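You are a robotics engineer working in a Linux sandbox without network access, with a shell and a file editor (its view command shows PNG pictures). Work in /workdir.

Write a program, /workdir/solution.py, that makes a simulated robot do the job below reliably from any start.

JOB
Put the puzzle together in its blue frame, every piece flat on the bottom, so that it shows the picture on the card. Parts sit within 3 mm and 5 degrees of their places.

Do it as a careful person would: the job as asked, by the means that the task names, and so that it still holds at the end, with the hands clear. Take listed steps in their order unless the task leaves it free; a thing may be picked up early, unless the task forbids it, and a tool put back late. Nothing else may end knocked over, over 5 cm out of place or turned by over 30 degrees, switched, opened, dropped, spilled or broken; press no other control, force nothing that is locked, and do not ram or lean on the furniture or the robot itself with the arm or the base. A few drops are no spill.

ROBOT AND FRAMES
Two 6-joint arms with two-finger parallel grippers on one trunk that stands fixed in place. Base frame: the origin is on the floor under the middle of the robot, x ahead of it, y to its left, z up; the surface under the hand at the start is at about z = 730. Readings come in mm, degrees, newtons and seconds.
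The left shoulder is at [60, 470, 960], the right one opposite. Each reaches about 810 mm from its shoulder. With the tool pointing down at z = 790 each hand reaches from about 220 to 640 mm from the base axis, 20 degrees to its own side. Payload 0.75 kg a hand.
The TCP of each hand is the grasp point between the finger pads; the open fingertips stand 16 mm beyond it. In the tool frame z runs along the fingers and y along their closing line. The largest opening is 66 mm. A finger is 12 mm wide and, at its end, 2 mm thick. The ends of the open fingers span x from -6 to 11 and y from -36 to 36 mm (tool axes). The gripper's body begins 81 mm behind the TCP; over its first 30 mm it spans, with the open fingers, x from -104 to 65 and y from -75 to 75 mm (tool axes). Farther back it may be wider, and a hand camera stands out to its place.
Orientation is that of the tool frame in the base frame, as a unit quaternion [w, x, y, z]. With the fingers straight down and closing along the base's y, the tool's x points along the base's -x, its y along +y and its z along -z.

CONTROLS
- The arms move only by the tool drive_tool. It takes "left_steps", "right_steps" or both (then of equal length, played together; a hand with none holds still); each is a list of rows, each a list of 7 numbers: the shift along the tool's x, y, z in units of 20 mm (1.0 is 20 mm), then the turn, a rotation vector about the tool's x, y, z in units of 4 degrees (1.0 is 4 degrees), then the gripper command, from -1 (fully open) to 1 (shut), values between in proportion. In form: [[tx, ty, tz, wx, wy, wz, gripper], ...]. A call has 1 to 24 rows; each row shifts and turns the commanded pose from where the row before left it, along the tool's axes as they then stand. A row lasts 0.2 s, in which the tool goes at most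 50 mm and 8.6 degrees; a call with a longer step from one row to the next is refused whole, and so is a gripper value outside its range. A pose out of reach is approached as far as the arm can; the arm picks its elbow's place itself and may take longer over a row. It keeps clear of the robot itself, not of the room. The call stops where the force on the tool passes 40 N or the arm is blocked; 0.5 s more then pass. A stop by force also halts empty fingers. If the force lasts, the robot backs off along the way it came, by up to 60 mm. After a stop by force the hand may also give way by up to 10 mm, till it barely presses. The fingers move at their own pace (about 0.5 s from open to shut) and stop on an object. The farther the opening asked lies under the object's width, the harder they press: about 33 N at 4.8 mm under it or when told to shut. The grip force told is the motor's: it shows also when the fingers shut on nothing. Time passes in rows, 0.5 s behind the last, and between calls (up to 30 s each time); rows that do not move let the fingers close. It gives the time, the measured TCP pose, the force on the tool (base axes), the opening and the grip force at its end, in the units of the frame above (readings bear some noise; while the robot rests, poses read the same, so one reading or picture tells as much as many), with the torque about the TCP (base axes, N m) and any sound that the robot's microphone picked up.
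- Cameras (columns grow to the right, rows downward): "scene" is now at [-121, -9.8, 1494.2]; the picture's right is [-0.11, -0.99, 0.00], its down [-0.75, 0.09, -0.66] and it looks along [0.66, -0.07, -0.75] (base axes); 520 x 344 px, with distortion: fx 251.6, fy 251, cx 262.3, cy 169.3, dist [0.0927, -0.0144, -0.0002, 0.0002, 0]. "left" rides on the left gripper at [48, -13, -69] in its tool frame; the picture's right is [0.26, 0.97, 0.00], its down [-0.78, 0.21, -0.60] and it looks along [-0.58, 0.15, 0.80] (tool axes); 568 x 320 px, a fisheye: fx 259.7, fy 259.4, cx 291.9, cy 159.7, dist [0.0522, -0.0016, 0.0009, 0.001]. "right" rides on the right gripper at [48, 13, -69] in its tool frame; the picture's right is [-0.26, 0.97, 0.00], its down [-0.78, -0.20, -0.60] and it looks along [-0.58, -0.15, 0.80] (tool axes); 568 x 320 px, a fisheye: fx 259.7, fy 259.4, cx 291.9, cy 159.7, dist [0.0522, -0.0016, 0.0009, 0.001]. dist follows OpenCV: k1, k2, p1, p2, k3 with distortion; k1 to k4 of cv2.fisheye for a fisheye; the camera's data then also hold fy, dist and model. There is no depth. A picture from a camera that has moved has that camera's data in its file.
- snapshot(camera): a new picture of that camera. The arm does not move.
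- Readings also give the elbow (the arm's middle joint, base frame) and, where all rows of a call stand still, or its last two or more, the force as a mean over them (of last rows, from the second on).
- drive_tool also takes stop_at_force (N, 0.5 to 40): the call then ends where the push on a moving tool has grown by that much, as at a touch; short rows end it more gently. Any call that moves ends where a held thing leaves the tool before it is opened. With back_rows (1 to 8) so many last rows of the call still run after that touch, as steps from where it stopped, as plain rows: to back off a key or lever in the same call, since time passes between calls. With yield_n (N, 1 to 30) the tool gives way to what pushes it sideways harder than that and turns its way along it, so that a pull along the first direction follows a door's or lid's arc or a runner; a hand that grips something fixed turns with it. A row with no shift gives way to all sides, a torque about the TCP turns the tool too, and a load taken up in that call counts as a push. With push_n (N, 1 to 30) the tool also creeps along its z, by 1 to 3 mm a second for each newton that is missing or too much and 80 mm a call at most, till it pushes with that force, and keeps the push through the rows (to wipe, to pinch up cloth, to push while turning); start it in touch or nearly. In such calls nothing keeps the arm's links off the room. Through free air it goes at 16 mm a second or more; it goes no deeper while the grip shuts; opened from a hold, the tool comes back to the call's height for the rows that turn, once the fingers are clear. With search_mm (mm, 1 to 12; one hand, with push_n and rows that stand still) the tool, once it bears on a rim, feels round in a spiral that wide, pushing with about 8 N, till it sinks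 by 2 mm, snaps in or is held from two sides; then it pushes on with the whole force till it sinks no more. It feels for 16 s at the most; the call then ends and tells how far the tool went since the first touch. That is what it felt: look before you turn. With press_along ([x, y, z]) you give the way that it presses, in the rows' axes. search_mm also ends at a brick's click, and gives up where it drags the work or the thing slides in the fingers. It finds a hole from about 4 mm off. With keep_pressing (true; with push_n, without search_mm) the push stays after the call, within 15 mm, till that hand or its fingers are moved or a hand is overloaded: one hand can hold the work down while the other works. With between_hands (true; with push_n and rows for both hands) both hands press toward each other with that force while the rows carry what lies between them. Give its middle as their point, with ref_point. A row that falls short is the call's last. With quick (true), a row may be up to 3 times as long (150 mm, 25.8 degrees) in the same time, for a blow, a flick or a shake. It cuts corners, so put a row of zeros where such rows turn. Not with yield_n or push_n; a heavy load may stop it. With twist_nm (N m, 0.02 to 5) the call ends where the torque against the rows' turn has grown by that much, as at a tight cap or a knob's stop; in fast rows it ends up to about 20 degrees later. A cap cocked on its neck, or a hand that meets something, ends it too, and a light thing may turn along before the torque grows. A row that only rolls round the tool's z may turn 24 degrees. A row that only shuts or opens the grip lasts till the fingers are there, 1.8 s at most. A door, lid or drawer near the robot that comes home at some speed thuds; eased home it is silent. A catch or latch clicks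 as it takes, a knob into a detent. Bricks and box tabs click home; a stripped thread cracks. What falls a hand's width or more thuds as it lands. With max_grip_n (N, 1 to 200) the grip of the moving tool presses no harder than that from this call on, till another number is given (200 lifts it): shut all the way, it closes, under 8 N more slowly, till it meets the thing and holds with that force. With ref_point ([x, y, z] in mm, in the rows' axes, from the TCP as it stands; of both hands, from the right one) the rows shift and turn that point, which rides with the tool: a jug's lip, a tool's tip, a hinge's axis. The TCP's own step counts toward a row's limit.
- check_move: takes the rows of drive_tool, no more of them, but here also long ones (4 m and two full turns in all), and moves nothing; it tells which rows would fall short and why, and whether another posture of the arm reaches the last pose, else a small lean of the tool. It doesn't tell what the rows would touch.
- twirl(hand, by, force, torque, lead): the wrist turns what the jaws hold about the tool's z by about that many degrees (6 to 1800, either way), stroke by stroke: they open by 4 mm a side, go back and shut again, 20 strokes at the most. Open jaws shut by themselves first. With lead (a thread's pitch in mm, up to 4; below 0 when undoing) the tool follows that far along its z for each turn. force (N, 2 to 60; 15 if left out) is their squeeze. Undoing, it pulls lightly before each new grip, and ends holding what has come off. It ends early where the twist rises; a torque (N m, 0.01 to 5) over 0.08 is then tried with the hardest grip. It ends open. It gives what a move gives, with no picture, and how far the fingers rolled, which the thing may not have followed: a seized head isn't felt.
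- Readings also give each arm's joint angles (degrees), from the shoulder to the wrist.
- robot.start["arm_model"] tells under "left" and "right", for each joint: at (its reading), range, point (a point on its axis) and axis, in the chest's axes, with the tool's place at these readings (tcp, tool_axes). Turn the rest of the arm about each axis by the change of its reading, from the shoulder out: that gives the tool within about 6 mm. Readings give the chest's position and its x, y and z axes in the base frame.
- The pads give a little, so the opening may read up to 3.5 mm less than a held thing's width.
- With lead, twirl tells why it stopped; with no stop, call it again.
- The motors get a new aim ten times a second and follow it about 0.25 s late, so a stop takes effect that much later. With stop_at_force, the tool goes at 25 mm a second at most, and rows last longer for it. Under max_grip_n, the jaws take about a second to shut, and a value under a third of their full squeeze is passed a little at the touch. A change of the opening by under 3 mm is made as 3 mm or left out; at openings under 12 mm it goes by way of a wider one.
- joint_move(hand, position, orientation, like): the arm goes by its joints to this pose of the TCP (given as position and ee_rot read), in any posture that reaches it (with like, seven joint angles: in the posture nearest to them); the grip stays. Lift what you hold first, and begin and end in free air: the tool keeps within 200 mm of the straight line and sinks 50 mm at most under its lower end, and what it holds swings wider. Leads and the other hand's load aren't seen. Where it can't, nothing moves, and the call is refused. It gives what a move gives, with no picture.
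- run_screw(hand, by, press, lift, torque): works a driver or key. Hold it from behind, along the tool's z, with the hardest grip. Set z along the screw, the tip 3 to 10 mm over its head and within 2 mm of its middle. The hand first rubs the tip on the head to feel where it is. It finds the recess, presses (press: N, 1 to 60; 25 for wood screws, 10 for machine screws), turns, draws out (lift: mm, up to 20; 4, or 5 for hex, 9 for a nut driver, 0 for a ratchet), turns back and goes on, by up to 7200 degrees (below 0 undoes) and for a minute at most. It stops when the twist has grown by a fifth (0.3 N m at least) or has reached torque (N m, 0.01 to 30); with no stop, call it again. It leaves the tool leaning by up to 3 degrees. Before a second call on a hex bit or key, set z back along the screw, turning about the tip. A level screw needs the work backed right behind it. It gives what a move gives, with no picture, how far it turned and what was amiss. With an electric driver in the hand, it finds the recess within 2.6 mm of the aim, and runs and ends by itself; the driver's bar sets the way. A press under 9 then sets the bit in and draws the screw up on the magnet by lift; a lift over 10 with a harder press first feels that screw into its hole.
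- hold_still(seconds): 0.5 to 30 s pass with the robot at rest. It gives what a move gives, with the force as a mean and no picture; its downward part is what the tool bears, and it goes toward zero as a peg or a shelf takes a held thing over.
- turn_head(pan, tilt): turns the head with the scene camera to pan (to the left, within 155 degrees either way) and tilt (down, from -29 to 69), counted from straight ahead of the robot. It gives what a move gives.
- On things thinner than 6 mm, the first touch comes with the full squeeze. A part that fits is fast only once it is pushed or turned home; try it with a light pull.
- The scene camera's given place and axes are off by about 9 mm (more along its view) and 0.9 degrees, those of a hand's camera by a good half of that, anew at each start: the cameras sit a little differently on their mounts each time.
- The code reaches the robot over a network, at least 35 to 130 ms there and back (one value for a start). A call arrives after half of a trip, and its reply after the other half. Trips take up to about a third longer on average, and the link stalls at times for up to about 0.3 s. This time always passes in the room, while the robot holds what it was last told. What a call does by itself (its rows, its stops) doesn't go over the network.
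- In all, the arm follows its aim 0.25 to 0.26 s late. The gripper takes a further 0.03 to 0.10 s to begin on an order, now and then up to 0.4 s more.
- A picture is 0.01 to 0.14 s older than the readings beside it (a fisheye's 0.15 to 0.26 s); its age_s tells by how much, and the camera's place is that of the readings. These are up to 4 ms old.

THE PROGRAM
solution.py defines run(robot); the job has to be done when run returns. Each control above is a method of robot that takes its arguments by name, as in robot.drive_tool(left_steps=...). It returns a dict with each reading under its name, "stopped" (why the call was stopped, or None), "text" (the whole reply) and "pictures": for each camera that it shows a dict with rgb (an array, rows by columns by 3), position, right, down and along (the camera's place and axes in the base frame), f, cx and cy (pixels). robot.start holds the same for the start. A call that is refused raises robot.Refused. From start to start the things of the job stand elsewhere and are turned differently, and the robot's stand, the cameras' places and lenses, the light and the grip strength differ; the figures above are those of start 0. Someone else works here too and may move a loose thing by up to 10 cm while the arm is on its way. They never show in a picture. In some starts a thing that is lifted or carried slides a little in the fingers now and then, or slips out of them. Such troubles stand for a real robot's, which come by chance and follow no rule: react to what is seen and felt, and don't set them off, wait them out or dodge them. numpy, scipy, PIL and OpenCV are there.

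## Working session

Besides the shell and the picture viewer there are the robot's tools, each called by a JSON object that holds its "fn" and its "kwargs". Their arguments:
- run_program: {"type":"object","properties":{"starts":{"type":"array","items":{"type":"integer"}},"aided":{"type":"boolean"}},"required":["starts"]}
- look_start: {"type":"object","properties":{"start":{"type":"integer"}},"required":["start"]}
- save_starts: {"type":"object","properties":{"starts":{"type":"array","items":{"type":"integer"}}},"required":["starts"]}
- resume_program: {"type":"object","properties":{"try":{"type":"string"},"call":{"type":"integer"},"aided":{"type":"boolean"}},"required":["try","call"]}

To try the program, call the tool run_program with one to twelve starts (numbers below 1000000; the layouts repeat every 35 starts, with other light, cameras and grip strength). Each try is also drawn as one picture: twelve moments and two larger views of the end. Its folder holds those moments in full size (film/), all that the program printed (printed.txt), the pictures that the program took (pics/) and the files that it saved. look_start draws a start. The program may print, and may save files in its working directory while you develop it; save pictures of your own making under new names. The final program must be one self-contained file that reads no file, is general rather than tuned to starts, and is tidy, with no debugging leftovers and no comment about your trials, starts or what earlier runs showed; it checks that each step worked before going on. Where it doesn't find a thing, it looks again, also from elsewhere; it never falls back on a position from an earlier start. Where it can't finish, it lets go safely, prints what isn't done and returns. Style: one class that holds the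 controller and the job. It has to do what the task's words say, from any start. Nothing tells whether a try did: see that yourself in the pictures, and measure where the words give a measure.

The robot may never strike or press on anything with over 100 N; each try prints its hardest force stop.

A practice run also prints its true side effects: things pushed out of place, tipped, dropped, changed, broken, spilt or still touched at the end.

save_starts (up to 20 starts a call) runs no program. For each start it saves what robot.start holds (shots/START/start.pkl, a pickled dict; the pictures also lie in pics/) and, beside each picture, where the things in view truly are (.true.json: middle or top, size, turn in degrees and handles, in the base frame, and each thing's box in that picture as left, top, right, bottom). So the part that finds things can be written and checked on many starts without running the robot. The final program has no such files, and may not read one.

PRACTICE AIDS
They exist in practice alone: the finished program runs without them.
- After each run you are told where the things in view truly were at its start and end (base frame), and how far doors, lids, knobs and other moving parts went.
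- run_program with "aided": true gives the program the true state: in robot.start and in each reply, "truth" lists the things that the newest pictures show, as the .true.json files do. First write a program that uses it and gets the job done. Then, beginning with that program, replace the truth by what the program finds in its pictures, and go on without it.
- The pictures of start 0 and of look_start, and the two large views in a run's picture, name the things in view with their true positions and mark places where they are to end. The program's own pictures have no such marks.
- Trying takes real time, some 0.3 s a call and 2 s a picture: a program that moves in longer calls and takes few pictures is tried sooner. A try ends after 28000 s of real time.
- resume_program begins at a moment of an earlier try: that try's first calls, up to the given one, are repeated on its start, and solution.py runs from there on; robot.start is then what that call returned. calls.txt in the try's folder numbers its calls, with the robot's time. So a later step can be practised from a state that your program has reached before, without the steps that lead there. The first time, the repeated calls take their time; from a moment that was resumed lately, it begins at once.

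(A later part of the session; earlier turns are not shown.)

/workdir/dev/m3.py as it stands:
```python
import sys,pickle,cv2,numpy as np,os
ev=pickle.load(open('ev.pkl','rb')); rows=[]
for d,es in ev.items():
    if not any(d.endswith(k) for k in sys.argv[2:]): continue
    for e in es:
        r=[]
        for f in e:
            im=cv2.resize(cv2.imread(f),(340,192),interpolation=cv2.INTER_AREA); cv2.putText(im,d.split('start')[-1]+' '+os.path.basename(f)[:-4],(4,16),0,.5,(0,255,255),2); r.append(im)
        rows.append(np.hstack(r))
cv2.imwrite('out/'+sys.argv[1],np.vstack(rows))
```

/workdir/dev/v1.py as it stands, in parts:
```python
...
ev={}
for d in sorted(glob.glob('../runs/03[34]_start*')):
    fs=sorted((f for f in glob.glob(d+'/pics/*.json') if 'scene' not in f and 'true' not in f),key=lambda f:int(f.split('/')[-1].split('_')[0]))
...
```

{"fn": "run_program", "kwargs": {"starts": [128024,129005,130021,131002,132018,133034,134001,135020,136010,137026,138007,139023]}}

```text
start 128024: the program ran to its end; ended at 640 s after 541 calls; force stops 0; side effects: none; picture: runs/047_start128024/film.png
truly, at the start (base frame, mm): puzzle piece middle [316.0, 266.0, 747.0], turned 99.0 degrees; puzzle piece middle [328.0, 101.0, 747.0], turned 30.0 degrees; puzzle piece middle [418.0, -311.0, 747.0], turned -174.0 degrees; puzzle piece middle [447.0, 241.0, 747.0], turned 110.0 degrees; puzzle piece middle [599.0, -481.0, 743.0], turned -85.0 degrees; puzzle piece middle [341.0, -464.0, 744.0], turned 141.0 degrees; puzzle piece middle [528.0, 348.0, 738.0], turned 114.0 degrees; puzzle piece middle [369.0, 367.0, 738.0], turned -98.0 degrees; puzzle piece middle [624.0, 166.0, 743.0], turned -46.0 degrees; puzzle piece middle [583.0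, -148.0, 747.0], turned 130.0 degrees; puzzle piece middle [313.0, -252.0, 747.0], turned 31.0 degrees; puzzle frame middle [430.0, -75.0, 745.0], turned -90.0 degrees; cream project board middle [430.0, -75.0, 737.0], turned -90.0 degrees
truly, at the end (base frame, mm): puzzle piece middle [380.0, -3.0, 752.0], turned -90.0 degrees; puzzle piece middle [430.0, 3.0, 752.0], turned -91.0 degrees; puzzle piece middle [481.0, -4.0, 752.0], turned -90.0 degrees; puzzle piece middle [386.0, -47.0, 752.0], turned -91.0 degrees; puzzle piece middle [430.0, -48.0, 752.0], turned -90.0 degrees; puzzle piece middle [474.0, -48.0, 752.0], turned -90.0 degrees; puzzle piece middle [379.0, -98.0, 752.0], turned -90.0 degrees; puzzle piece middle [430.0, -98.0, 752.0], turned -91.0 degrees; puzzle piece middle [481.0, -99.0, 752.0], turned -90.0 degrees; puzzle piece middle [385.0, -147.0, 752.0], turned -91.0 degrees; puzzle piece middle [430.0, -141.0, 752.0], turned -90.0 degrees; puzzle piece middle [474.0, -149.0, 752.0], turned -91.0 degrees; box of coloured card middle [295.0, -880.0, 769.0], turned -180.0 degrees
The puzzle is complete.

start 129005: the program ran to its end; ended at 811 s after 680 calls; force stops 0; side effects: none; picture: runs/047_start129005/film.png
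truly, at the start (base frame, mm): puzzle piece middle [228.0, 208.0, 747.0], turned -34.0 degrees; puzzle piece middle [226.0, 50.0, 747.0], turned -85.0 degrees; puzzle piece middle [338.0, -295.0, 747.0], turned -142.0 degrees; puzzle piece middle [481.0, 47.0, 747.0], turned -135.0 degrees; puzzle piece middle [473.0, -444.0, 747.0], turned -174.0 degrees; puzzle piece middle [246.0, -532.0, 742.0], turned 56.0 degrees; puzzle piece middle [331.0, 260.0, 744.0], turned -68.0 degrees; puzzle piece middle [271.0, -428.0, 747.0], turned 56.0 degrees; puzzle piece middle [425.0, 214.0, 747.0], turned 59.0 degrees; puzzle piece middle [354.0, 61.0, 747.0], turned -45.0 degrees; puzzle piece middle [449.0, -333.0, 747.0], turned -37.0 degrees; puzzle piece middle [217.0, -333.0, 747.0], turned 103.0 degrees; puzzle frame middle [330.0, -125.0, 745.0], turned -90.0 degrees; cream project board middle [330.0, -125.0, 737.0], turned -90.0 degrees; harbour picture card middle [667.0, -203.0, 841.0], turned -67.0 degrees
truly, at the end (base frame, mm): puzzle piece middle [281.0, -53.0, 752.0], turned -90.0 degrees; puzzle piece middle [332.0, -47.0, 752.0], turned -90.0 degrees; puzzle piece middle [382.0, -54.0, 752.0], turned -90.0 degrees; puzzle piece middle [288.0, -97.0, 752.0], turned -91.0 degrees; puzzle piece middle [332.0, -98.0, 752.0], turned -90.0 degrees; puzzle piece middle [376.0, -98.0, 752.0], turned -90.0 degrees; puzzle piece middle [281.0, -149.0, 752.0], turned -90.0 degrees; puzzle piece middle [332.0, -149.0, 752.0], turned -90.0 degrees; puzzle piece middle [382.0, -149.0, 752.0], turned -90.0 degrees; puzzle piece middle [287.0, -198.0, 752.0], turned -90.0 degrees; puzzle piece middle [331.0, -192.0, 752.0], turned -90.0 degrees; puzzle piece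 middle [375.0, -199.0, 752.0], turned -90.0 degrees
The puzzle is complete.

start 130021: the program ran to its end; ended at 598 s after 532 calls; force stops 0; side effects: none; picture: runs/047_start130021/film.png
truly, at the start (base frame, mm): puzzle piece middle [327.0, 111.0, 747.0], turned 106.0 degrees; puzzle piece middle [325.0, 20.0, 747.0], turned 104.0 degrees; puzzle piece middle [430.0, -417.0, 747.0], turned 3.0 degrees; puzzle piece middle [546.0, -5.0, 747.0], turned -55.0 degrees; puzzle piece middle [579.0, -465.0, 747.0], turned -55.0 degrees; puzzle piece middle [333.0, -471.0, 747.0], turned -90.0 degrees; puzzle piece middle [411.0, 111.0, 747.0], turned 84.0 degrees; puzzle piece middle [426.0, -551.0, 746.0], turned -46.0 degrees; puzzle piece middle [562.0, 184.0, 747.0], turned -73.0 degrees; puzzle piece middle [442.0, 8.0, 747.0], turned -59.0 degrees; puzzle piece middle [592.0, -309.0, 747.0], turned 155.0 degrees; puzzle piece middle [346.0, -376.0, 747.0], turned -176.0 degrees; puzzle frame middle [430.0, -175.0, 745.0], turned -90.0 degrees; cream project board middle [430.0, -175.0, 737.0], turned -90.0 degrees; harbour picture card middle [733.0, -263.0, 841.0], turned -88.0 degrees
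truly, at the end (base frame, mm): puzzle piece middle [380.0, -104.0, 752.0], turned -90.0 degrees; puzzle piece middle [431.0, -98.0, 752.0], turned -90.0 degrees; puzzle piece middle [481.0, -105.0, 752.0], turned -90.0 degrees; puzzle piece middle [387.0, -148.0, 752.0], turned -90.0 degrees; puzzle piece middle [431.0, -148.0, 752.0], turned -90.0 degrees; puzzle piece middle [475.0, -148.0, 752.0], turned -90.0 degrees; puzzle piece middle [380.0, -199.0, 752.0], turned -90.0 degrees; puzzle piece middle [431.0, -200.0, 752.0], turned -90.0 degrees; puzzle piece middle [481.0, -200.0, 752.0], turned -90.0 degrees; puzzle piece middle [386.0, -249.0, 752.0], turned -91.0 degrees; puzzle piece middle [430.0, -243.0, 752.0], turned -90.0 degrees; puzzle piece middle [475.0, -249.0, 752.0], turned -90.0 degrees
The puzzle is complete.

start 131002: the program ran to its end; ended at 742 s after 592 calls; force stops 0; side effects: none; picture: runs/047_start131002/film.png
truly, at the start (base frame, mm): puzzle piece middle [333.0, 233.0, 747.0], turned -6.0 degrees; puzzle piece middle [325.0, 70.0, 747.0], turned 104.0 degrees; puzzle piece middle [372.0, -309.0, 747.0], turned 144.0 degrees; puzzle piece middle [536.0, 76.0, 747.0], turned -10.0 degrees; puzzle piece middle [608.0, -463.0, 745.0], turned 65.0 degrees; puzzle piece middle [332.0, -520.0, 743.0], turned -38.0 degrees; puzzle piece middle [439.0, 224.0, 747.0], turned 81.0 degrees; puzzle piece middle [419.0, -467.0, 747.0], turned -12.0 degrees; puzzle piece middle [577.0, 227.0, 747.0], turned -80.0 degrees; puzzle piece middle [624.0, 135.0, 743.0], turned -112.0 degrees; puzzle piece middle [581.0, -232.0, 747.0], turned -81.0 degrees; puzzle piece middle [555.0, -330.0, 747.0], turned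 5.0 degrees; puzzle frame middle [430.0, -125.0, 745.0], turned -90.0 degrees; cream project board middle [430.0, -125.0, 737.0], turned -90.0 degrees
truly, at the end (base frame, mm): puzzle piece middle [381.0, -54.0, 752.0], turned -90.0 degrees; puzzle piece middle [431.0, -47.0, 752.0], turned -90.0 degrees; puzzle piece middle [482.0, -54.0, 752.0], turned -90.0 degrees; puzzle piece middle [387.0, -97.0, 752.0], turned -90.0 degrees; puzzle piece middle [431.0, -98.0, 752.0], turned -90.0 degrees; puzzle piece middle [475.0, -98.0, 752.0], turned -90.0 degrees; puzzle piece middle [380.0, -148.0, 752.0], turned -91.0 degrees; puzzle piece middle [431.0, -149.0, 752.0], turned -90.0 degrees; puzzle piece middle [482.0, -149.0, 752.0], turned -90.0 degrees; puzzle piece middle [386.0, -198.0, 752.0], turned -90.0 degrees; puzzle piece middle [430.0, -191.0, 752.0], turned -90.0 degrees; puzzle piece middle [475.0, -198.0, 752.0], turned -91.0 degrees
The puzzle is complete.

start 132018: the program ran to its end; ended at 692 s after 575 calls; force stops 0; side effects: none; picture: runs/047_start132018/film.png
truly, at the start (base frame, mm): puzzle piece middle [282.0, 186.0, 747.0], turned 6.0 degrees; puzzle piece middle [275.0, 70.0, 747.0], turned 104.0 degrees; puzzle piece middle [407.0, -323.0, 747.0], turned 178.0 degrees; puzzle piece middle [345.0, 280.0, 738.0], turned 129.0 degrees; puzzle piece middle [532.0, -403.0, 747.0], turned -170.0 degrees; puzzle piece middle [271.0, -502.0, 746.0], turned -136.0 degrees; puzzle piece middle [517.0, 306.0, 738.0], turned 166.0 degrees; puzzle piece middle [495.0, -558.0, 738.0], turned 81.0 degrees; puzzle piece middle [548.0, 165.0, 747.0], turned -47.0 degrees; puzzle piece middle [401.0, 91.0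, 747.0], turned -84.0 degrees; puzzle piece middle [518.0, -281.0, 747.0], turned 83.0 degrees; puzzle piece middle [549.0, -198.0, 747.0], turned 77.0 degrees; puzzle frame middle [380.0, -125.0, 745.0], turned -90.0 degrees; cream project board middle [380.0, -125.0, 737.0], turned -90.0 degrees
truly, at the end (base frame, mm): puzzle piece middle [329.0, -54.0, 752.0], turned -90.0 degrees; puzzle piece middle [380.0, -47.0, 752.0], turned -90.0 degrees; puzzle piece middle [431.0, -54.0, 752.0], turned -90.0 degrees; puzzle piece middle [336.0, -97.0, 752.0], turned -90.0 degrees; puzzle piece middle [380.0, -97.0, 752.0], turned -90.0 degrees; puzzle piece middle [424.0, -97.0, 752.0], turned -90.0 degrees; puzzle piece middle [329.0, -148.0, 752.0], turned -91.0 degrees; puzzle piece middle [380.0, -148.0, 752.0], turned -90.0 degrees; puzzle piece middle [431.0, -148.0, 752.0], turned -90.0 degrees; puzzle piece middle [335.0, -198.0, 752.0], turned -90.0 degrees; puzzle piece middle [380.0, -191.0, 752.0], turned -90.0 degrees; puzzle piece middle [424.0, -198.0, 752.0], turned -91.0 degrees
The puzzle is complete.

start 133034: the program ran to its end; ended at 657 s after 548 calls; force stops 0; side effects: none; picture: runs/047_start133034/film.png
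truly, at the start (base frame, mm): puzzle piece middle [332.0, 86.0, 747.0], turned 6.0 degrees; puzzle piece middle [325.0, -30.0, 747.0], turned 104.0 degrees; puzzle piece middle [447.0, -491.0, 747.0], turned -73.0 degrees; puzzle piece middle [429.0, 48.0, 747.0], turned -42.0 degrees; puzzle piece middle [534.0, -567.0, 747.0], turned -123.0 degrees; puzzle piece middle [318.0, -549.0, 747.0], turned 172.0 degrees; puzzle piece middle [389.0, 182.0, 738.0], turned 19.0 degrees; puzzle piece middle [419.0, -585.0, 747.0], turned 21.0 degrees; puzzle piece middle [529.0, -27.0, 747.0], turned -90.0 degrees; puzzle piece middle [613.0, 83.0, 744.0], turned -80.0 degrees; puzzle piece middle [557.0, -455.0, 747.0], turned -142.0 degrees; puzzle piece middle [332.0, -421.0, 747.0], turned 79.0 degrees; puzzle frame middle [430.0, -225.0, 745.0], turned -90.0 degrees; cream project board middle [430.0, -225.0, 737.0], turned -90.0 degrees
truly, at the end (base frame, mm): puzzle piece middle [380.0, -154.0, 752.0], turned -90.0 degrees; puzzle piece middle [431.0, -147.0, 752.0], turned -90.0 degrees; puzzle piece middle [482.0, -154.0, 752.0], turned -90.0 degrees; puzzle piece middle [387.0, -197.0, 752.0], turned -90.0 degrees; puzzle piece middle [431.0, -197.0, 752.0], turned -90.0 degrees; puzzle piece middle [475.0, -198.0, 752.0], turned -90.0 degrees; puzzle piece middle [380.0, -248.0, 752.0], turned -90.0 degrees; puzzle piece middle [431.0, -248.0, 752.0], turned -90.0 degrees; puzzle piece middle [482.0, -248.0, 752.0], turned -90.0 degrees; puzzle piece middle [387.0, -298.0, 752.0], turned -90.0 degrees; puzzle piece middle [431.0, -291.0, 752.0], turned -90.0 degrees; puzzle piece middle [475.0, -298.0, 752.0], turned -91.0 degrees; puzzle frame middle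 [431.0, -225.0, 745.0], turned -90.0 degrees; cream project board middle [430.0, -225.0, 737.0], turned -90.0 degrees
The puzzle is complete.

start 134001: the program ran to its end; ended at 807 s after 630 calls; force stops 0; side effects: none; picture: runs/047_start134001/film.png
truly, at the start (base frame, mm): puzzle piece middle [332.0, 136.0, 747.0], turned 6.0 degrees; puzzle piece middle [328.0, 40.0, 747.0], turned 68.0 degrees; puzzle piece middle [441.0, -405.0, 747.0], turned -2.0 degrees; puzzle piece middle [414.0, 185.0, 747.0], turned -153.0 degrees; puzzle piece middle [579.0, -603.0, 738.0], turned 60.0 degrees; puzzle piece middle [356.0, -582.0, 738.0], turned 124.0 degrees; puzzle piece middle [603.0, 182.0, 746.0], turned -13.0 degrees; puzzle piece middle [448.0, -573.0, 743.0], turned -7.0 degrees; puzzle piece middle [630.0, 90.0, 738.0], turned 102.0 degrees; puzzle piece middle [434.0, 64.0, 747.0], turned 133.0 degrees; puzzle piece middle [540.0, -342.0, 747.0], turned -163.0 degrees; puzzle piece middle [336.0, -354.0, 747.0], turned 83.0 degrees; puzzle frame middle [430.0, -175.0, 745.0], turned -90.0 degrees; cream project board middle [430.0, -175.0, 737.0], turned -90.0 degrees
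truly, at the end (base frame, mm): puzzle piece middle [380.0, -105.0, 752.0], turned -90.0 degrees; puzzle piece middle [431.0, -98.0, 752.0], turned -90.0 degrees; puzzle piece middle [482.0, -105.0, 752.0], turned -90.0 degrees; puzzle piece middle [387.0, -148.0, 752.0], turned -89.0 degrees; puzzle piece middle [431.0, -148.0, 752.0], turned -90.0 degrees; puzzle piece middle [475.0, -148.0, 752.0], turned -90.0 degrees; puzzle piece middle [380.0, -199.0, 752.0], turned -90.0 degrees; puzzle piece middle [431.0, -199.0, 752.0], turned -90.0 degrees; puzzle piece middle [482.0, -199.0, 752.0], turned -90.0 degrees; puzzle piece middle [387.0, -248.0, 752.0], turned -90.0 degrees; puzzle piece middle [431.0, -242.0, 752.0], turned -91.0 degrees; puzzle piece middle [475.0, -249.0, 752.0], turned -91.0 degrees
The puzzle is complete.

start 135020: the program ran to its end; ended at 645 s after 534 calls; force stops 0; side effects: none; picture: runs/047_start135020/film.png
truly, at the start (base frame, mm): puzzle piece middle [282.0, 86.0, 747.0], turned 6.0 degrees; puzzle piece middle [275.0, -30.0, 747.0], turned 104.0 degrees; puzzle piece middle [533.0, -313.0, 747.0], turned -2.0 degrees; puzzle piece middle [404.0, 109.0, 747.0], turned 173.0 degrees; puzzle piece middle [501.0, -599.0, 746.0], turned 164.0 degrees; puzzle piece middle [273.0, -509.0, 747.0], turned 155.0 degrees; puzzle piece middle [393.0, 0.0, 747.0], turned 79.0 degrees; puzzle piece middle [350.0, -616.0, 744.0], turned -10.0 degrees; puzzle piece middle [481.0, 73.0, 747.0], turned -81.0 degrees; puzzle piece middle [558.0, 69.0, 745.0], turned -179.0 degrees; puzzle piece middle [534.0, -181.0, 747.0], turned 180.0 degrees; puzzle piece middle [489.0, -410.0, 747.0], turned 167.0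 degrees; puzzle frame middle [380.0, -225.0, 745.0], turned -90.0 degrees; cream project board middle [380.0, -225.0, 737.0], turned -90.0 degrees
truly, at the end (base frame, mm): puzzle piece middle [331.0, -155.0, 752.0], turned -90.0 degrees; puzzle piece middle [381.0, -148.0, 752.0], turned -90.0 degrees; puzzle piece middle [432.0, -155.0, 752.0], turned -90.0 degrees; puzzle piece middle [337.0, -198.0, 752.0], turned -90.0 degrees; puzzle piece middle [381.0, -199.0, 752.0], turned -90.0 degrees; puzzle piece middle [425.0, -199.0, 752.0], turned -90.0 degrees; puzzle piece middle [330.0, -249.0, 752.0], turned -90.0 degrees; puzzle piece middle [381.0, -249.0, 752.0], turned -91.0 degrees; puzzle piece middle [432.0, -250.0, 752.0], turned -90.0 degrees; puzzle piece middle [337.0, -299.0, 752.0], turned -90.0 degrees; puzzle piece middle [380.0, -292.0, 752.0], turned -91.0 degrees; puzzle piece middle [425.0, -300.0, 752.0], turned -91.0 degrees; puzzle frame middle [381.0, -225.0, 745.0], turned -90.0 degrees; cream project board middle [380.0, -225.0, 737.0], turned -90.0 degrees
The puzzle is complete.

start 136010: the program ran to its end; ended at 636 s after 550 calls; force stops 0; side effects: none; picture: runs/047_start136010/film.png
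truly, at the start (base frame, mm): puzzle piece middle [315.0, 137.0, 747.0], turned -67.0 degrees; puzzle piece middle [325.0, -30.0, 747.0], turned 104.0 degrees; puzzle piece middle [458.0, -497.0, 747.0], turned -57.0 degrees; puzzle piece middle [556.0, -19.0, 747.0], turned 111.0 degrees; puzzle piece middle [569.0, -600.0, 746.0], turned -85.0 degrees; puzzle piece middle [327.0, -506.0, 747.0], turned -90.0 degrees; puzzle piece middle [629.0, 133.0, 743.0], turned -177.0 degrees; puzzle piece middle [414.0, -635.0, 738.0], turned -105.0 degrees; puzzle piece middle [499.0, 127.0, 747.0], turned 86.0 degrees; puzzle piece middle [416.0, 51.0, 747.0], turned -14.0 degrees; puzzle piece middle [605.0, -378.0, 746.0], turned -10.0 degrees; puzzle piece middle [340.0, -427.0, 747.0], turned -103.0 degrees; puzzle frame middle [430.0, -225.0, 745.0], turned -90.0 degrees; cream project board middle [430.0, -225.0, 737.0], turned -90.0 degrees; harbour picture card middle [755.0, -338.0, 841.0], turned -99.0 degrees
truly, at the end (base frame, mm): puzzle piece middle [380.0, -155.0, 752.0], turned -90.0 degrees; puzzle piece middle [430.0, -148.0, 752.0], turned -90.0 degrees; puzzle piece middle [481.0, -155.0, 752.0], turned -90.0 degrees; puzzle piece middle [386.0, -198.0, 752.0], turned -90.0 degrees; puzzle piece middle [430.0, -199.0, 752.0], turned -90.0 degrees; puzzle piece middle [474.0, -199.0, 752.0], turned -90.0 degrees; puzzle piece middle [379.0, -249.0, 752.0], turned -91.0 degrees; puzzle piece middle [430.0, -250.0, 752.0], turned -91.0 degrees; puzzle piece middle [481.0, -251.0, 752.0], turned -90.0 degrees; puzzle piece middle [385.0, -299.0, 752.0], turned -91.0 degrees; puzzle piece middle [429.0, -293.0, 752.0], turned -91.0 degrees; puzzle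 piece middle [474.0, -300.0, 752.0], turned -91.0 degrees; puzzle frame middle [429.0, -225.0, 745.0], turned -90.0 degrees; cream project board middle [430.0, -225.0, 737.0], turned -90.0 degrees
The puzzle is complete.

start 137026: the program ran to its end; ended at 820 s after 671 calls; force stops 0; side effects: none; picture: runs/047_start137026/film.png
truly, at the start (base frame, mm): puzzle piece middle [476.0, -12.0, 747.0], turned -20.0 degrees; puzzle piece middle [225.0, 70.0, 747.0], turned 104.0 degrees; puzzle piece middle [481.0, -268.0, 747.0], turned -6.0 degrees; puzzle piece middle [482.0, 94.0, 747.0], turned 102.0 degrees; puzzle piece middle [476.0, -466.0, 747.0], turned -97.0 degrees; puzzle piece middle [217.0, -477.0, 747.0], turned 84.0 degrees; puzzle piece middle [245.0, 208.0, 747.0], turned -35.0 degrees; puzzle piece middle [293.0, -577.0, 738.0], turned -74.0 degrees; puzzle piece middle [343.0, 162.0, 747.0], turned -123.0 degrees; puzzle piece middle [330.0, 63.0, 747.0], turned 179.0 degrees; puzzle piece middle [476.0, -168.0, 747.0], turned 24.0 degrees; puzzle piece middle [363.0, -329.0, 747.0], turned 63.0 degrees; puzzle frame middle [330.0, -125.0, 745.0], turned -90.0 degrees; cream project board middle [330.0, -125.0, 737.0], turned -90.0 degrees
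truly, at the end (base frame, mm): puzzle piece middle [280.0, -54.0, 752.0], turned -89.0 degrees; puzzle piece middle [330.0, -47.0, 752.0], turned -90.0 degrees; puzzle piece middle [381.0, -54.0, 752.0], turned -90.0 degrees; puzzle piece middle [287.0, -98.0, 752.0], turned -90.0 degrees; puzzle piece middle [330.0, -98.0, 752.0], turned -89.0 degrees; puzzle piece middle [375.0, -98.0, 752.0], turned -90.0 degrees; puzzle piece middle [280.0, -148.0, 752.0], turned -90.0 degrees; puzzle piece middle [331.0, -148.0, 752.0], turned -90.0 degrees; puzzle piece middle [381.0, -149.0, 752.0], turned -90.0 degrees; puzzle piece middle [287.0, -198.0, 752.0], turned -90.0 degrees; puzzle piece middle [330.0, -191.0, 752.0], turned -91.0 degrees; puzzle piece middle [374.0, -199.0, 752.0], turned -91.0 degrees
The puzzle is complete.

start 138007: the program ran to its end; ended at 742 s after 621 calls; force stops 0; side effects: none; picture: runs/047_start138007/film.png
truly, at the start (base frame, mm): puzzle piece middle [273.0, 158.0, 747.0], turned -80.0 degrees; puzzle piece middle [270.0, 46.0, 747.0], turned -176.0 degrees; puzzle piece middle [387.0, -369.0, 747.0], turned 7.0 degrees; puzzle piece middle [518.0, -4.0, 747.0], turned 56.0 degrees; puzzle piece middle [485.0, -453.0, 747.0], turned -96.0 degrees; puzzle piece middle [368.0, -481.0, 747.0], turned 56.0 degrees; puzzle piece middle [364.0, 103.0, 747.0], turned 61.0 degrees; puzzle piece middle [337.0, -579.0, 738.0], turned 89.0 degrees; puzzle piece middle [346.0, 282.0, 738.0], turned -119.0 degrees; puzzle piece middle [566.0, 148.0, 744.0], turned 46.0 degrees; puzzle piece middle [541.0, -312.0, 747.0], turned 173.0 degrees; puzzle piece middle [289.0, -338.0, 747.0], turned 0.0 degrees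; puzzle frame middle [380.0, -175.0, 745.0], turned -90.0 degrees; cream project board middle [380.0, -175.0, 737.0], turned -90.0 degrees
truly, at the end (base frame, mm): puzzle piece middle [329.0, -104.0, 752.0], turned -90.0 degrees; puzzle piece middle [380.0, -98.0, 752.0], turned -90.0 degrees; puzzle piece middle [431.0, -104.0, 752.0], turned -90.0 degrees; puzzle piece middle [336.0, -148.0, 752.0], turned -90.0 degrees; puzzle piece middle [380.0, -148.0, 752.0], turned -90.0 degrees; puzzle piece middle [424.0, -148.0, 752.0], turned -90.0 degrees; puzzle piece middle [329.0, -199.0, 752.0], turned -90.0 degrees; puzzle piece middle [380.0, -199.0, 752.0], turned -90.0 degrees; puzzle piece middle [431.0, -199.0, 752.0], turned -90.0 degrees; puzzle piece middle [336.0, -248.0, 752.0], turned -89.0 degrees; puzzle piece middle [380.0, -241.0, 752.0], turned -90.0 degrees; puzzle piece middle [424.0, -249.0, 752.0], turned -91.0 degrees
The puzzle is complete.

start 139023: the program ran to its end; ended at 623 s after 535 calls; force stops 0; side effects: none; picture: runs/047_start139023/film.png
truly, at the start (base frame, mm): puzzle piece middle [304.0, 100.0, 747.0], turned -83.0 degrees; puzzle piece middle [592.0, -198.0, 747.0], turned -51.0 degrees; puzzle piece middle [455.0, -400.0, 747.0], turned 122.0 degrees; puzzle piece middle [419.0, 180.0, 738.0], turned 142.0 degrees; puzzle piece middle [448.0, -677.0, 738.0], turned -147.0 degrees; puzzle piece middle [337.0, -586.0, 747.0], turned 95.0 degrees; puzzle piece middle [618.0, 187.0, 738.0], turned 36.0 degrees; puzzle piece middle [587.0, -538.0, 747.0], turned 11.0 degrees; puzzle piece middle [527.0, -26.0, 747.0], turned 18.0 degrees; puzzle piece middle [396.0, -25.0, 747.0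], turned -70.0 degrees; puzzle piece middle [535.0, -414.0, 747.0], turned -94.0 degrees; puzzle piece middle [352.0, -399.0, 747.0], turned -20.0 degrees; puzzle frame middle [430.0, -225.0, 745.0], turned -90.0 degrees; cream project board middle [430.0, -225.0, 737.0], turned -90.0 degrees
truly, at the end (base frame, mm): puzzle piece middle [380.0, -154.0, 752.0], turned -90.0 degrees; puzzle piece middle [431.0, -148.0, 752.0], turned -90.0 degrees; puzzle piece middle [482.0, -155.0, 752.0], turned -90.0 degrees; puzzle piece middle [387.0, -198.0, 752.0], turned -90.0 degrees; puzzle piece middle [431.0, -198.0, 752.0], turned -90.0 degrees; puzzle piece middle [475.0, -198.0, 752.0], turned -90.0 degrees; puzzle piece middle [380.0, -249.0, 752.0], turned -91.0 degrees; puzzle piece middle [431.0, -249.0, 752.0], turned -90.0 degrees; puzzle piece middle [481.0, -249.0, 752.0], turned -90.0 degrees; puzzle piece middle [386.0, -298.0, 752.0], turned -90.0 degrees; puzzle piece middle [430.0, -292.0, 752.0], turned -91.0 degrees; puzzle piece middle [474.0, -299.0, 752.0], turned -91.0 degrees; puzzle frame middle [430.0, -225.0, 745.0], turned -90.0 degrees; cream project board middle [430.0, -225.0, 737.0], turned -90.0 degrees
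The puzzle is complete.
```

```bash
cd /workdir/dev; sed -i 's/03\[34\]_start\*/047_start*/' v1.py; time python v1.py
```

```text
128024 1.2mm 1.1deg searches 0 | 129005 1.3mm 0.5deg searches 0 | 130021 1.3mm 0.5deg searches 1 | 131002 1.4mm 0.7deg searches 0 | 132018 1.1mm 0.8deg searches 0 | 133034 1.5mm 0.4deg searches 0 | 134001 0.8mm 0.9deg searches 1 | 135020 1.0mm 1.1deg searches 0 | 136010 1.4mm 1.2deg searches 0 | 137026 1.5mm 0.9deg searches 6 | 138007 1.3mm 0.6deg searches 1 | 139023 1.2mm 0.6deg searches 0 | 
real	0m28.396s
user	0m33.230s
sys	0m1.562s
```

View /workdir/runs/047_start129005/film.png

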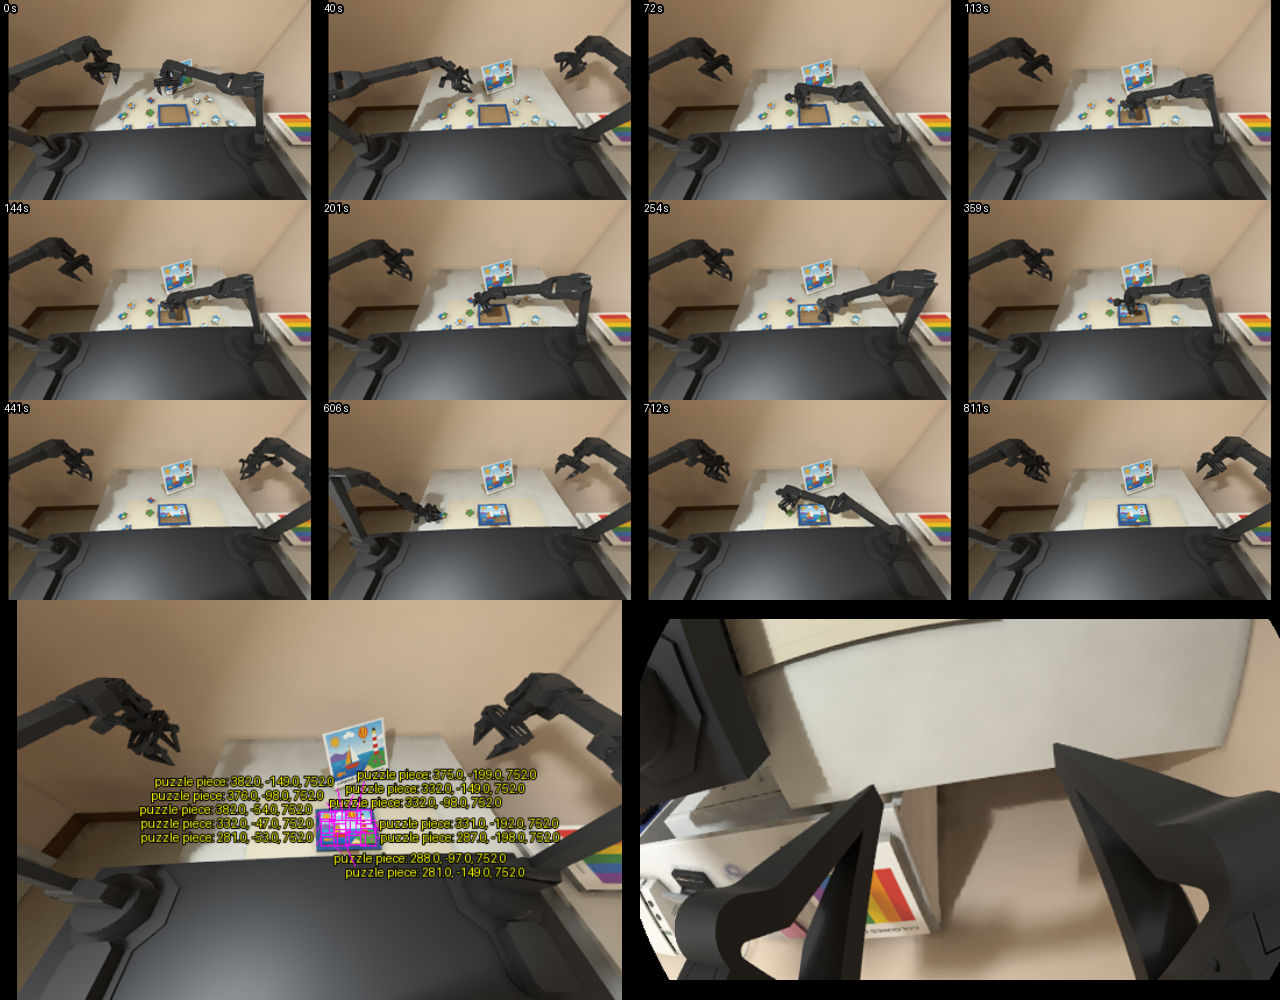

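```bash
cd /workdir/dev; python m3.py m.png 130021 134001 138007; python m3.py m2.png 137026
```

```text
(no output)
```

View /workdir/dev/out/m.png

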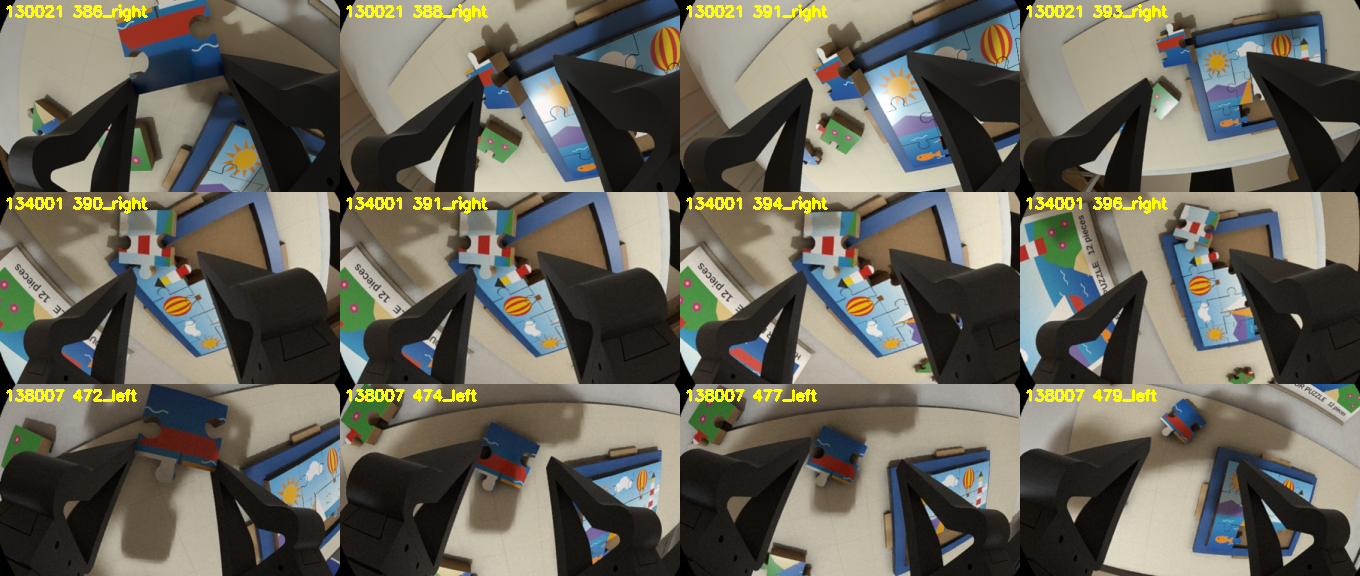

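View /workdir/dev/out/m2.png

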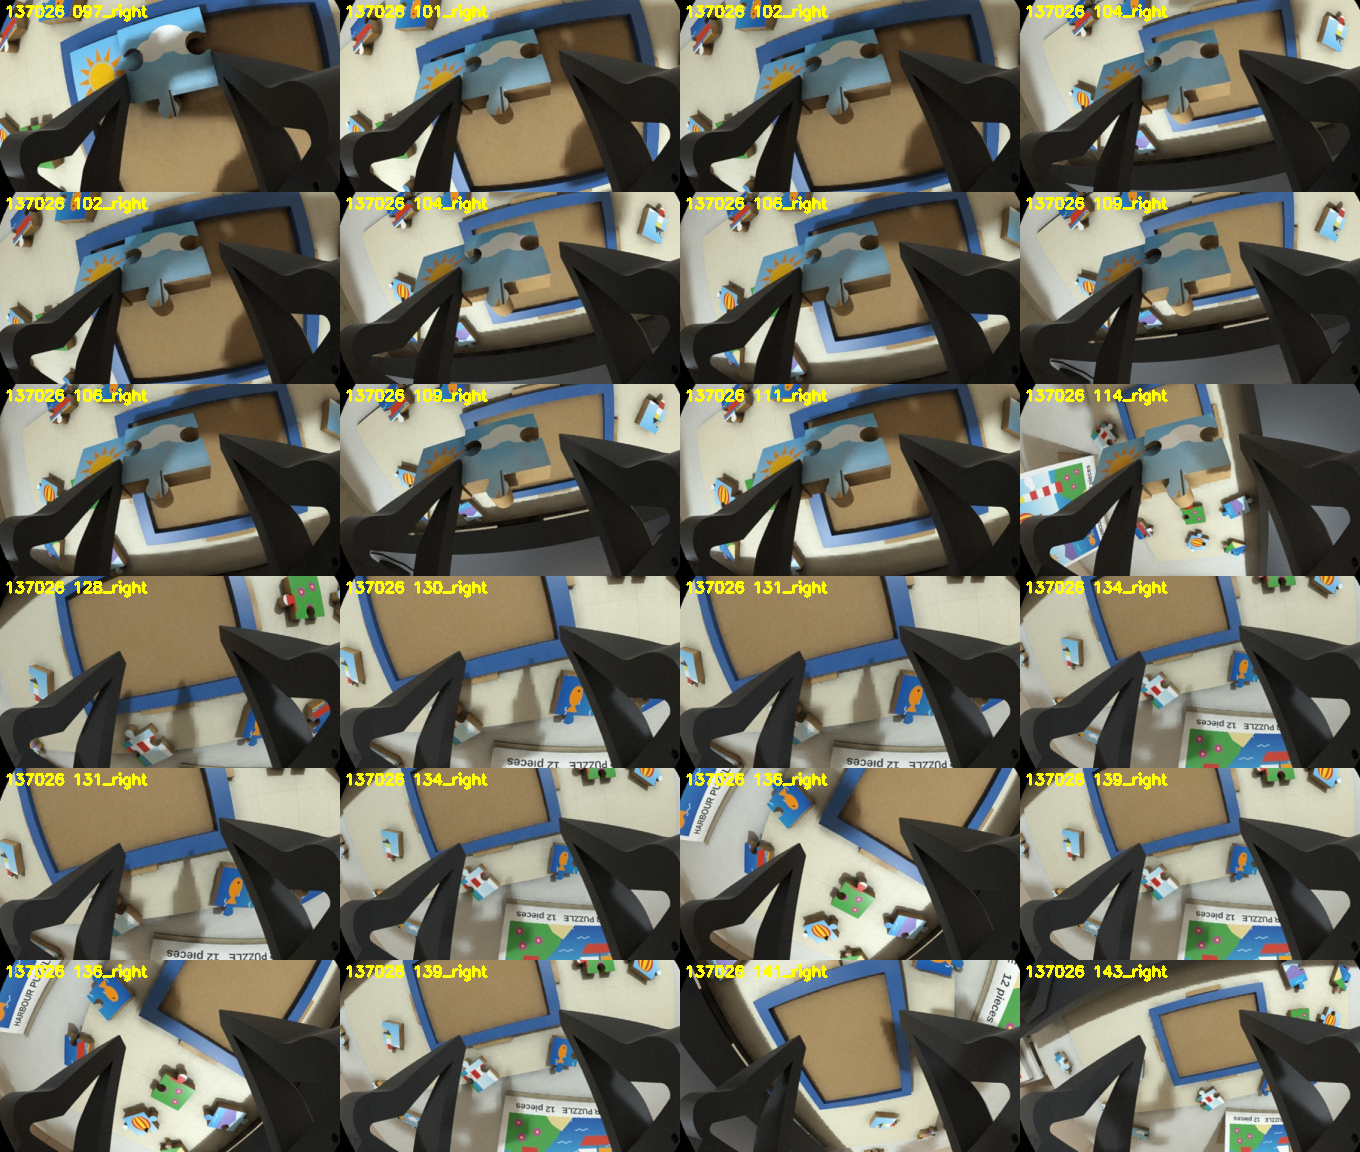

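```bash
cd /workdir/runs/047_start137026; sed -n 78,150p calls.txt | cut -c1-200; ls pics | grep png | sed -n 35,80p | tr '\n' ' '; cat /workdir/dev/rep.py; cat /workdir/dev/mont.py
```

```text
78 111.2 s drive_tool
79 111.4 s snapshot
80 112.4 s drive_tool
81 112.5 s snapshot
82 113.8 s drive_tool
83 115.2 s drive_tool
84 115.3 s snapshot
85 115.5 s snapshot
86 117.4 s drive_tool
87 117.5 s snapshot
88 120.6 s drive_tool
89 120.7 s snapshot
90 124.0 s drive_tool
91 124.2 s snapshot
92 128.7 s drive_tool
93 128.9 s snapshot
94 134.4 s drive_tool
95 134.5 s snapshot
96 139.7 s drive_tool
97 139.8 s snapshot
98 143.5 s drive_tool
99 143.6 s snapshot
100 147.9 s drive_tool
101 148.0 s snapshot
102 152.6 s drive_tool
103 152.7 s snapshot
104 155.1 s drive_tool
105 155.2 s snapshot
106 157.5 s drive_tool
107 157.6 s snapshot
108 159.1 s drive_tool
109 159.2 s snapshot
110 159.4 s snapshot
111 161.0 s drive_tool
112 161.1 s snapshot
113 166.8 s drive_tool
114 166.9 s snapshot
115 172.6 s drive_tool
116 172.7 s snapshot
117 176.9 s drive_tool
118 177.0 s snapshot
119 181.4 s drive_tool
120 181.6 s snapshot
121 184.9 s drive_tool
122 185.0 s snapshot
123 186.8 s drive_tool
124 186.9 s snapshot
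125 189.3 s drive_tool
126 189.4 s snapshot
127 192.2 s drive_tool
128 192.3 s snapshot
129 196.0 s drive_tool
130 198.2 s drive_tool
131 198.3 s snapshot
132 200.4 s drive_tool
133 200.5 s snapshot
134 203.0 s drive_tool
135 203.1 s snapshot
136 204.8 s drive_tool
137 207.4 s drive_tool
138 211.9 s drive_tool
139 212.0 s snapshot
140 214.1 s drive_tool
141 214.2 s snapshot
142 215.7 s drive_tool
143 215.8 s snapshot
144 216.9 s drive_tool
145 217.0 s snapshot
146 218.8 s drive_tool
147 220.2 s drive_tool
148 220.3 s snapshot
149 225.8 s drive_tool
150 229.4 s drive_tool
093_right.png 095_right.png 097_right.png 101_right.png 102_right.png 104_right.png 106_right.png 109_right.png 111_right.png 114_right.png 116_right.png 119_right.png 121_right.png 124_right.png 126_right.png 128_right.png 130_right.png 131_right.png 134_right.png 136_right.png 139_right.png 141_right.png 143_right.png 146_right.png 148_right.png 150_right.png 152_right.png 156_left.png 158_left.png 160_left.png 165_right.png 167_right.png 169_right.png 171_right.png 175_right.png 178_right.png 181_right.png 183_right.png 185_right.png 187_right.png 190_right.png 191_right.png 195_right.png 197_right.png 199_right.png 201_right.png import glob, pickle, time, json, sys
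for f in sorted(glob.glob('/workdir/dev/src/[0-8]*.py')): SRC = globals().get('SRC', '') + open(f).read()
exec(SRC)
np.set_printoptions(precision=2, suppress=True, linewidth=200)
SIZES=[(60,47),(53,61),(74,47),(50,61),(46,79),(80,52),(47,79),(64,52),(60,48),(53,62),(74,48),(50,62)]
class Run:
    def __init__(s, name):
        s.dir = glob.glob(f'/workdir/runs/{name}*')[0]; d = pickle.load(open(s.dir + '/log.pkl', 'rb')); s.log = d['log']
        d['start'] = d['start'] if (d['start'].get('pictures') or {}).get('left') else pickle.load(open(glob.glob(f"/workdir/runs/019_start{s.dir.split('start')[-1]}")[0] + '/log.pkl', 'rb'))['start']
        s.job = PuzzleJob(SimpleNamespace(start=d['start'])); s.snaps = [e for e in s.log if e['name'] == 'snapshot']
        s.files = sorted((f for f in glob.glob(s.dir + '/pics/*.png') if not f.split('/')[-1].startswith('000')), key=lambda f: int(f.split('/')[-1].split('_')[0]))
        s.num = int(s.dir.split('start')[-1])
    def state(s, n):
        for k, v in pickle.loads(pickle.dumps(s.snaps[n]['state'])).items(): setattr(s.job, k, v)
    def view(s, n, final=False):
        e = s.snaps[n]; s.state(n); h = e['kw']['camera']
        if final:
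            st = s.snaps[-1]['state']; s.job.frame = st['frame']; s.job.arms[h].offsets = st['arms'][h].offsets; s.job.arms[h].mount = st['arms'][h].mount
        shot = dict(e['shot']); shot['rgb'] = cv2.imread(s.files[n])[:, :, ::-1]
        return s.job.make_view(s.job.arms[h], shot)
    def truth(s):
        out = {}
        for f in glob.glob(f'/workdir/shots/{s.num % 35}/pics/*.true.json'):
            for t in json.load(open(f))['things']:
                if t['name'] == 'puzzle piece': out[SIZES.index(tuple(map(int, t['size'][:2])))] = t
                else: out[t['name']] = t
        return out
def canvas(v, k=1.4, mask=False):
    im = np.clip(v.rgb[:, :, ::-1], 0, 255).astype(np.uint8)
    if mask: im[v.free == 0] = im[v.free == 0] * 0.6 + (0, 0, 80)
    return cv2.resize(im, None, fx=k, fy=k, interpolation=cv2.INTER_CUBIC)
def dots(im, v, P, col=(0, 255, 0), r=0):
    k = im.shape[1] / 568
    for u in project(v, P):
        if np.isfinite(u).all() and abs(u).max() < 2000: cv2.circle(im, tuple(np.round((u + .5) * k - .5).astype(int).tolist()), r, col, -1)
def text(im, t, p=(5, 18), col=(0, 0, 255)): cv2.putText(im, t, tuple(map(int, p)), 0, .55, col, 2)
def sheet(ims, cols):
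    ims = list(ims)
    while len(ims) % cols: ims.append(ims[0] * 0)
    cv2.imwrite('/workdir/dev/out/m.png', np.vstack([np.hstack(ims[i:i + cols]) for i in range(0, len(ims), cols)]))
def yaw_of(T): return np.degrees(np.arctan2(T[1, 0], T[0, 0]))
def bbc(m): return (m.outline.min(0) + m.outline.max(0)) / 2
import sys,glob,os,cv2,numpy as np
run=sys.argv[1]; lo,hi=int(sys.argv[2]),int(sys.argv[3]); st=int(sys.argv[4]) if len(sys.argv)>4 else 1
cols=int(sys.argv[5]) if len(sys.argv)>5 else 4
fs=[(int(os.path.basename(f).split('_')[0]),f) for f in glob.glob(f'/workdir/runs/{run}/pics/*.png') if 'scene' not in f]
fs=[x for x in sorted(fs) if lo<=x[0]<=hi][::st]
ims=[]
for n,f in fs:
    im=cv2.imread(f); s=1600/cols/568; im=cv2.resize(im,None,fx=s,fy=s,interpolation=cv2.INTER_AREA)
    cv2.putText(im,os.path.basename(f)[:-4],(4,16),0,0.55,(0,255,255),2); ims.append(im)
while len(ims)%cols: ims.append(np.zeros_like(ims[0]))
cv2.imwrite('out/m.png',np.vstack([np.hstack(ims[i:i+cols]) for i in range(0,len(ims),cols)])); print(len(fs))
```

```bash
cd /workdir/dev; python mont.py 047_start137026 89 128 1 4; cat mkw.py | head -60; cat w2.py | head -60
```

```text
17
import sys,pickle,base64,glob
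st=pickle.load(open('wedge.pkl','rb')); L=pickle.load(open('../runs/035_start104031/log.pkl','rb'))
src=''.join(open(f).read() for f in sorted(glob.glob('src/[0-8]*.py')))+open('src/dbg.py').read()
shots={h:{k:v for k,v in s.items() if k!='rgb'} for h,s in L['start']['pictures'].items()}
src+=f"\nimport base64\nSTATE,SHOTS=pickle.loads(base64.b64decode({base64.b64encode(pickle.dumps((st,shots)))!r}))\n"+(sys.argv[1] if len(sys.argv)>1 else '')
src+='''
def run(robot):
    if not robot.start.get('pictures') or 'left' not in robot.start['pictures']: robot.start['pictures']=SHOTS
    def go(self):
        for k,v in STATE.items(): setattr(self,k,v)
        self.take_readings(robot.start); arm=self.arms['right']
        self.note(self.release(arm)); self.note(self.settle(arm,9,self.loose[9].pose,4.0)); self.note(self.inspect(list(self.placed),4.0))
        builtins.print(''.join(l for l in _lines if 'snap' not in l))
    PuzzleJob.go=go; spied(robot,PuzzleJob,'go')
'''
open('../solution.py','w').write(src); compile(src,'s','exec')
exec(open('rep.py').read())
import os
PuzzleJob.note=lambda s,*a: print('   ',*a)
def cam(m): return pose(m['position'],Rotation.from_matrix(np.array([m['right'],m['down'],m['along']]).T).as_matrix())
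start=pickle.load(open('../runs/035_start105012/log.pkl','rb'))['start']
j=PuzzleJob(SimpleNamespace(start=start)); m0={h:a.mount.copy() for h,a in j.arms.items()}
print([j.calibrate_mount(a,j.make_view(a,start['pictures'][h])) for h,a in j.arms.items()],[change_of(inverse(m0[h])@a.mount,np.zeros(3)) for h,a in j.arms.items()])
fs=sorted((int(os.path.basename(f).split('_')[0]),f) for f in glob.glob('../runs/034_start105012/pics/*.png'))[2:]
def view(i,op=66):
    f=fs[i][1]; h='left' if 'left' in f else 'right'; arm=j.arms[h]; m=json.load(open(f[:-4]+'.json')); arm.joints=backward(h,cam(m)@inverse(m0[h])); arm.opening=op
    return j.make_view(arm,{**m,'rgb':cv2.imread(f)[:,:,::-1]})
S=[]
for i in range(1,11):
    v=view(i); j.look=lambda a:v
    _,fit=j.sight_frame(v.arm,S,j.frame if S else pose((400,-180,FACE_HEIGHT),turn('z',-90)),70 if S else 150)
    print(i,v.arm.hand,fit and round(fit.support,2),v.arm.offsets,S and j.frame[:3,3])
j.placed={p:np.eye(4) for p in (8,9,10,11)}
arm=j.arms['left']; ims=[]
v=view(132,60); f=j.note_pieces(v,np.array([355,117]),(100,100))[4]; print(f.support,j.centre_of(4),change_of(inverse(j.frame)@f.pose,np.zeros(3)))
arm.held=SimpleNamespace(piece=4,width=46,pose=inverse(j.tool(arm))@f.pose)
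j.sight_held(arm,view(133,45)); j.puzzle=j.frame
pickle.dump(dict(arms=j.arms,frame=j.frame,puzzle=j.puzzle,placed=j.placed),open('w2.pkl','wb'))
for i in range(134,146):
    v=view(i,45); print(i,j.sight_held(arm,v),j.sight_puzzle(v,i>134),change_of(inverse(j.frame)@j.puzzle,np.zeros(3)),change_of(j.held_place(arm),j.models[4].centre))
    if i in (134,135,138,143):
        im=canvas(v,mask=True); dots(im,v,apply(j.puzzle,j.landmarks(v,j.puzzle)['point']),r=1); dots(im,v,apply(j.frame,j.landmarks(v,j.frame)['point']),(255,0,255),r=1); ims.append(im)
sheet(ims,2)
```

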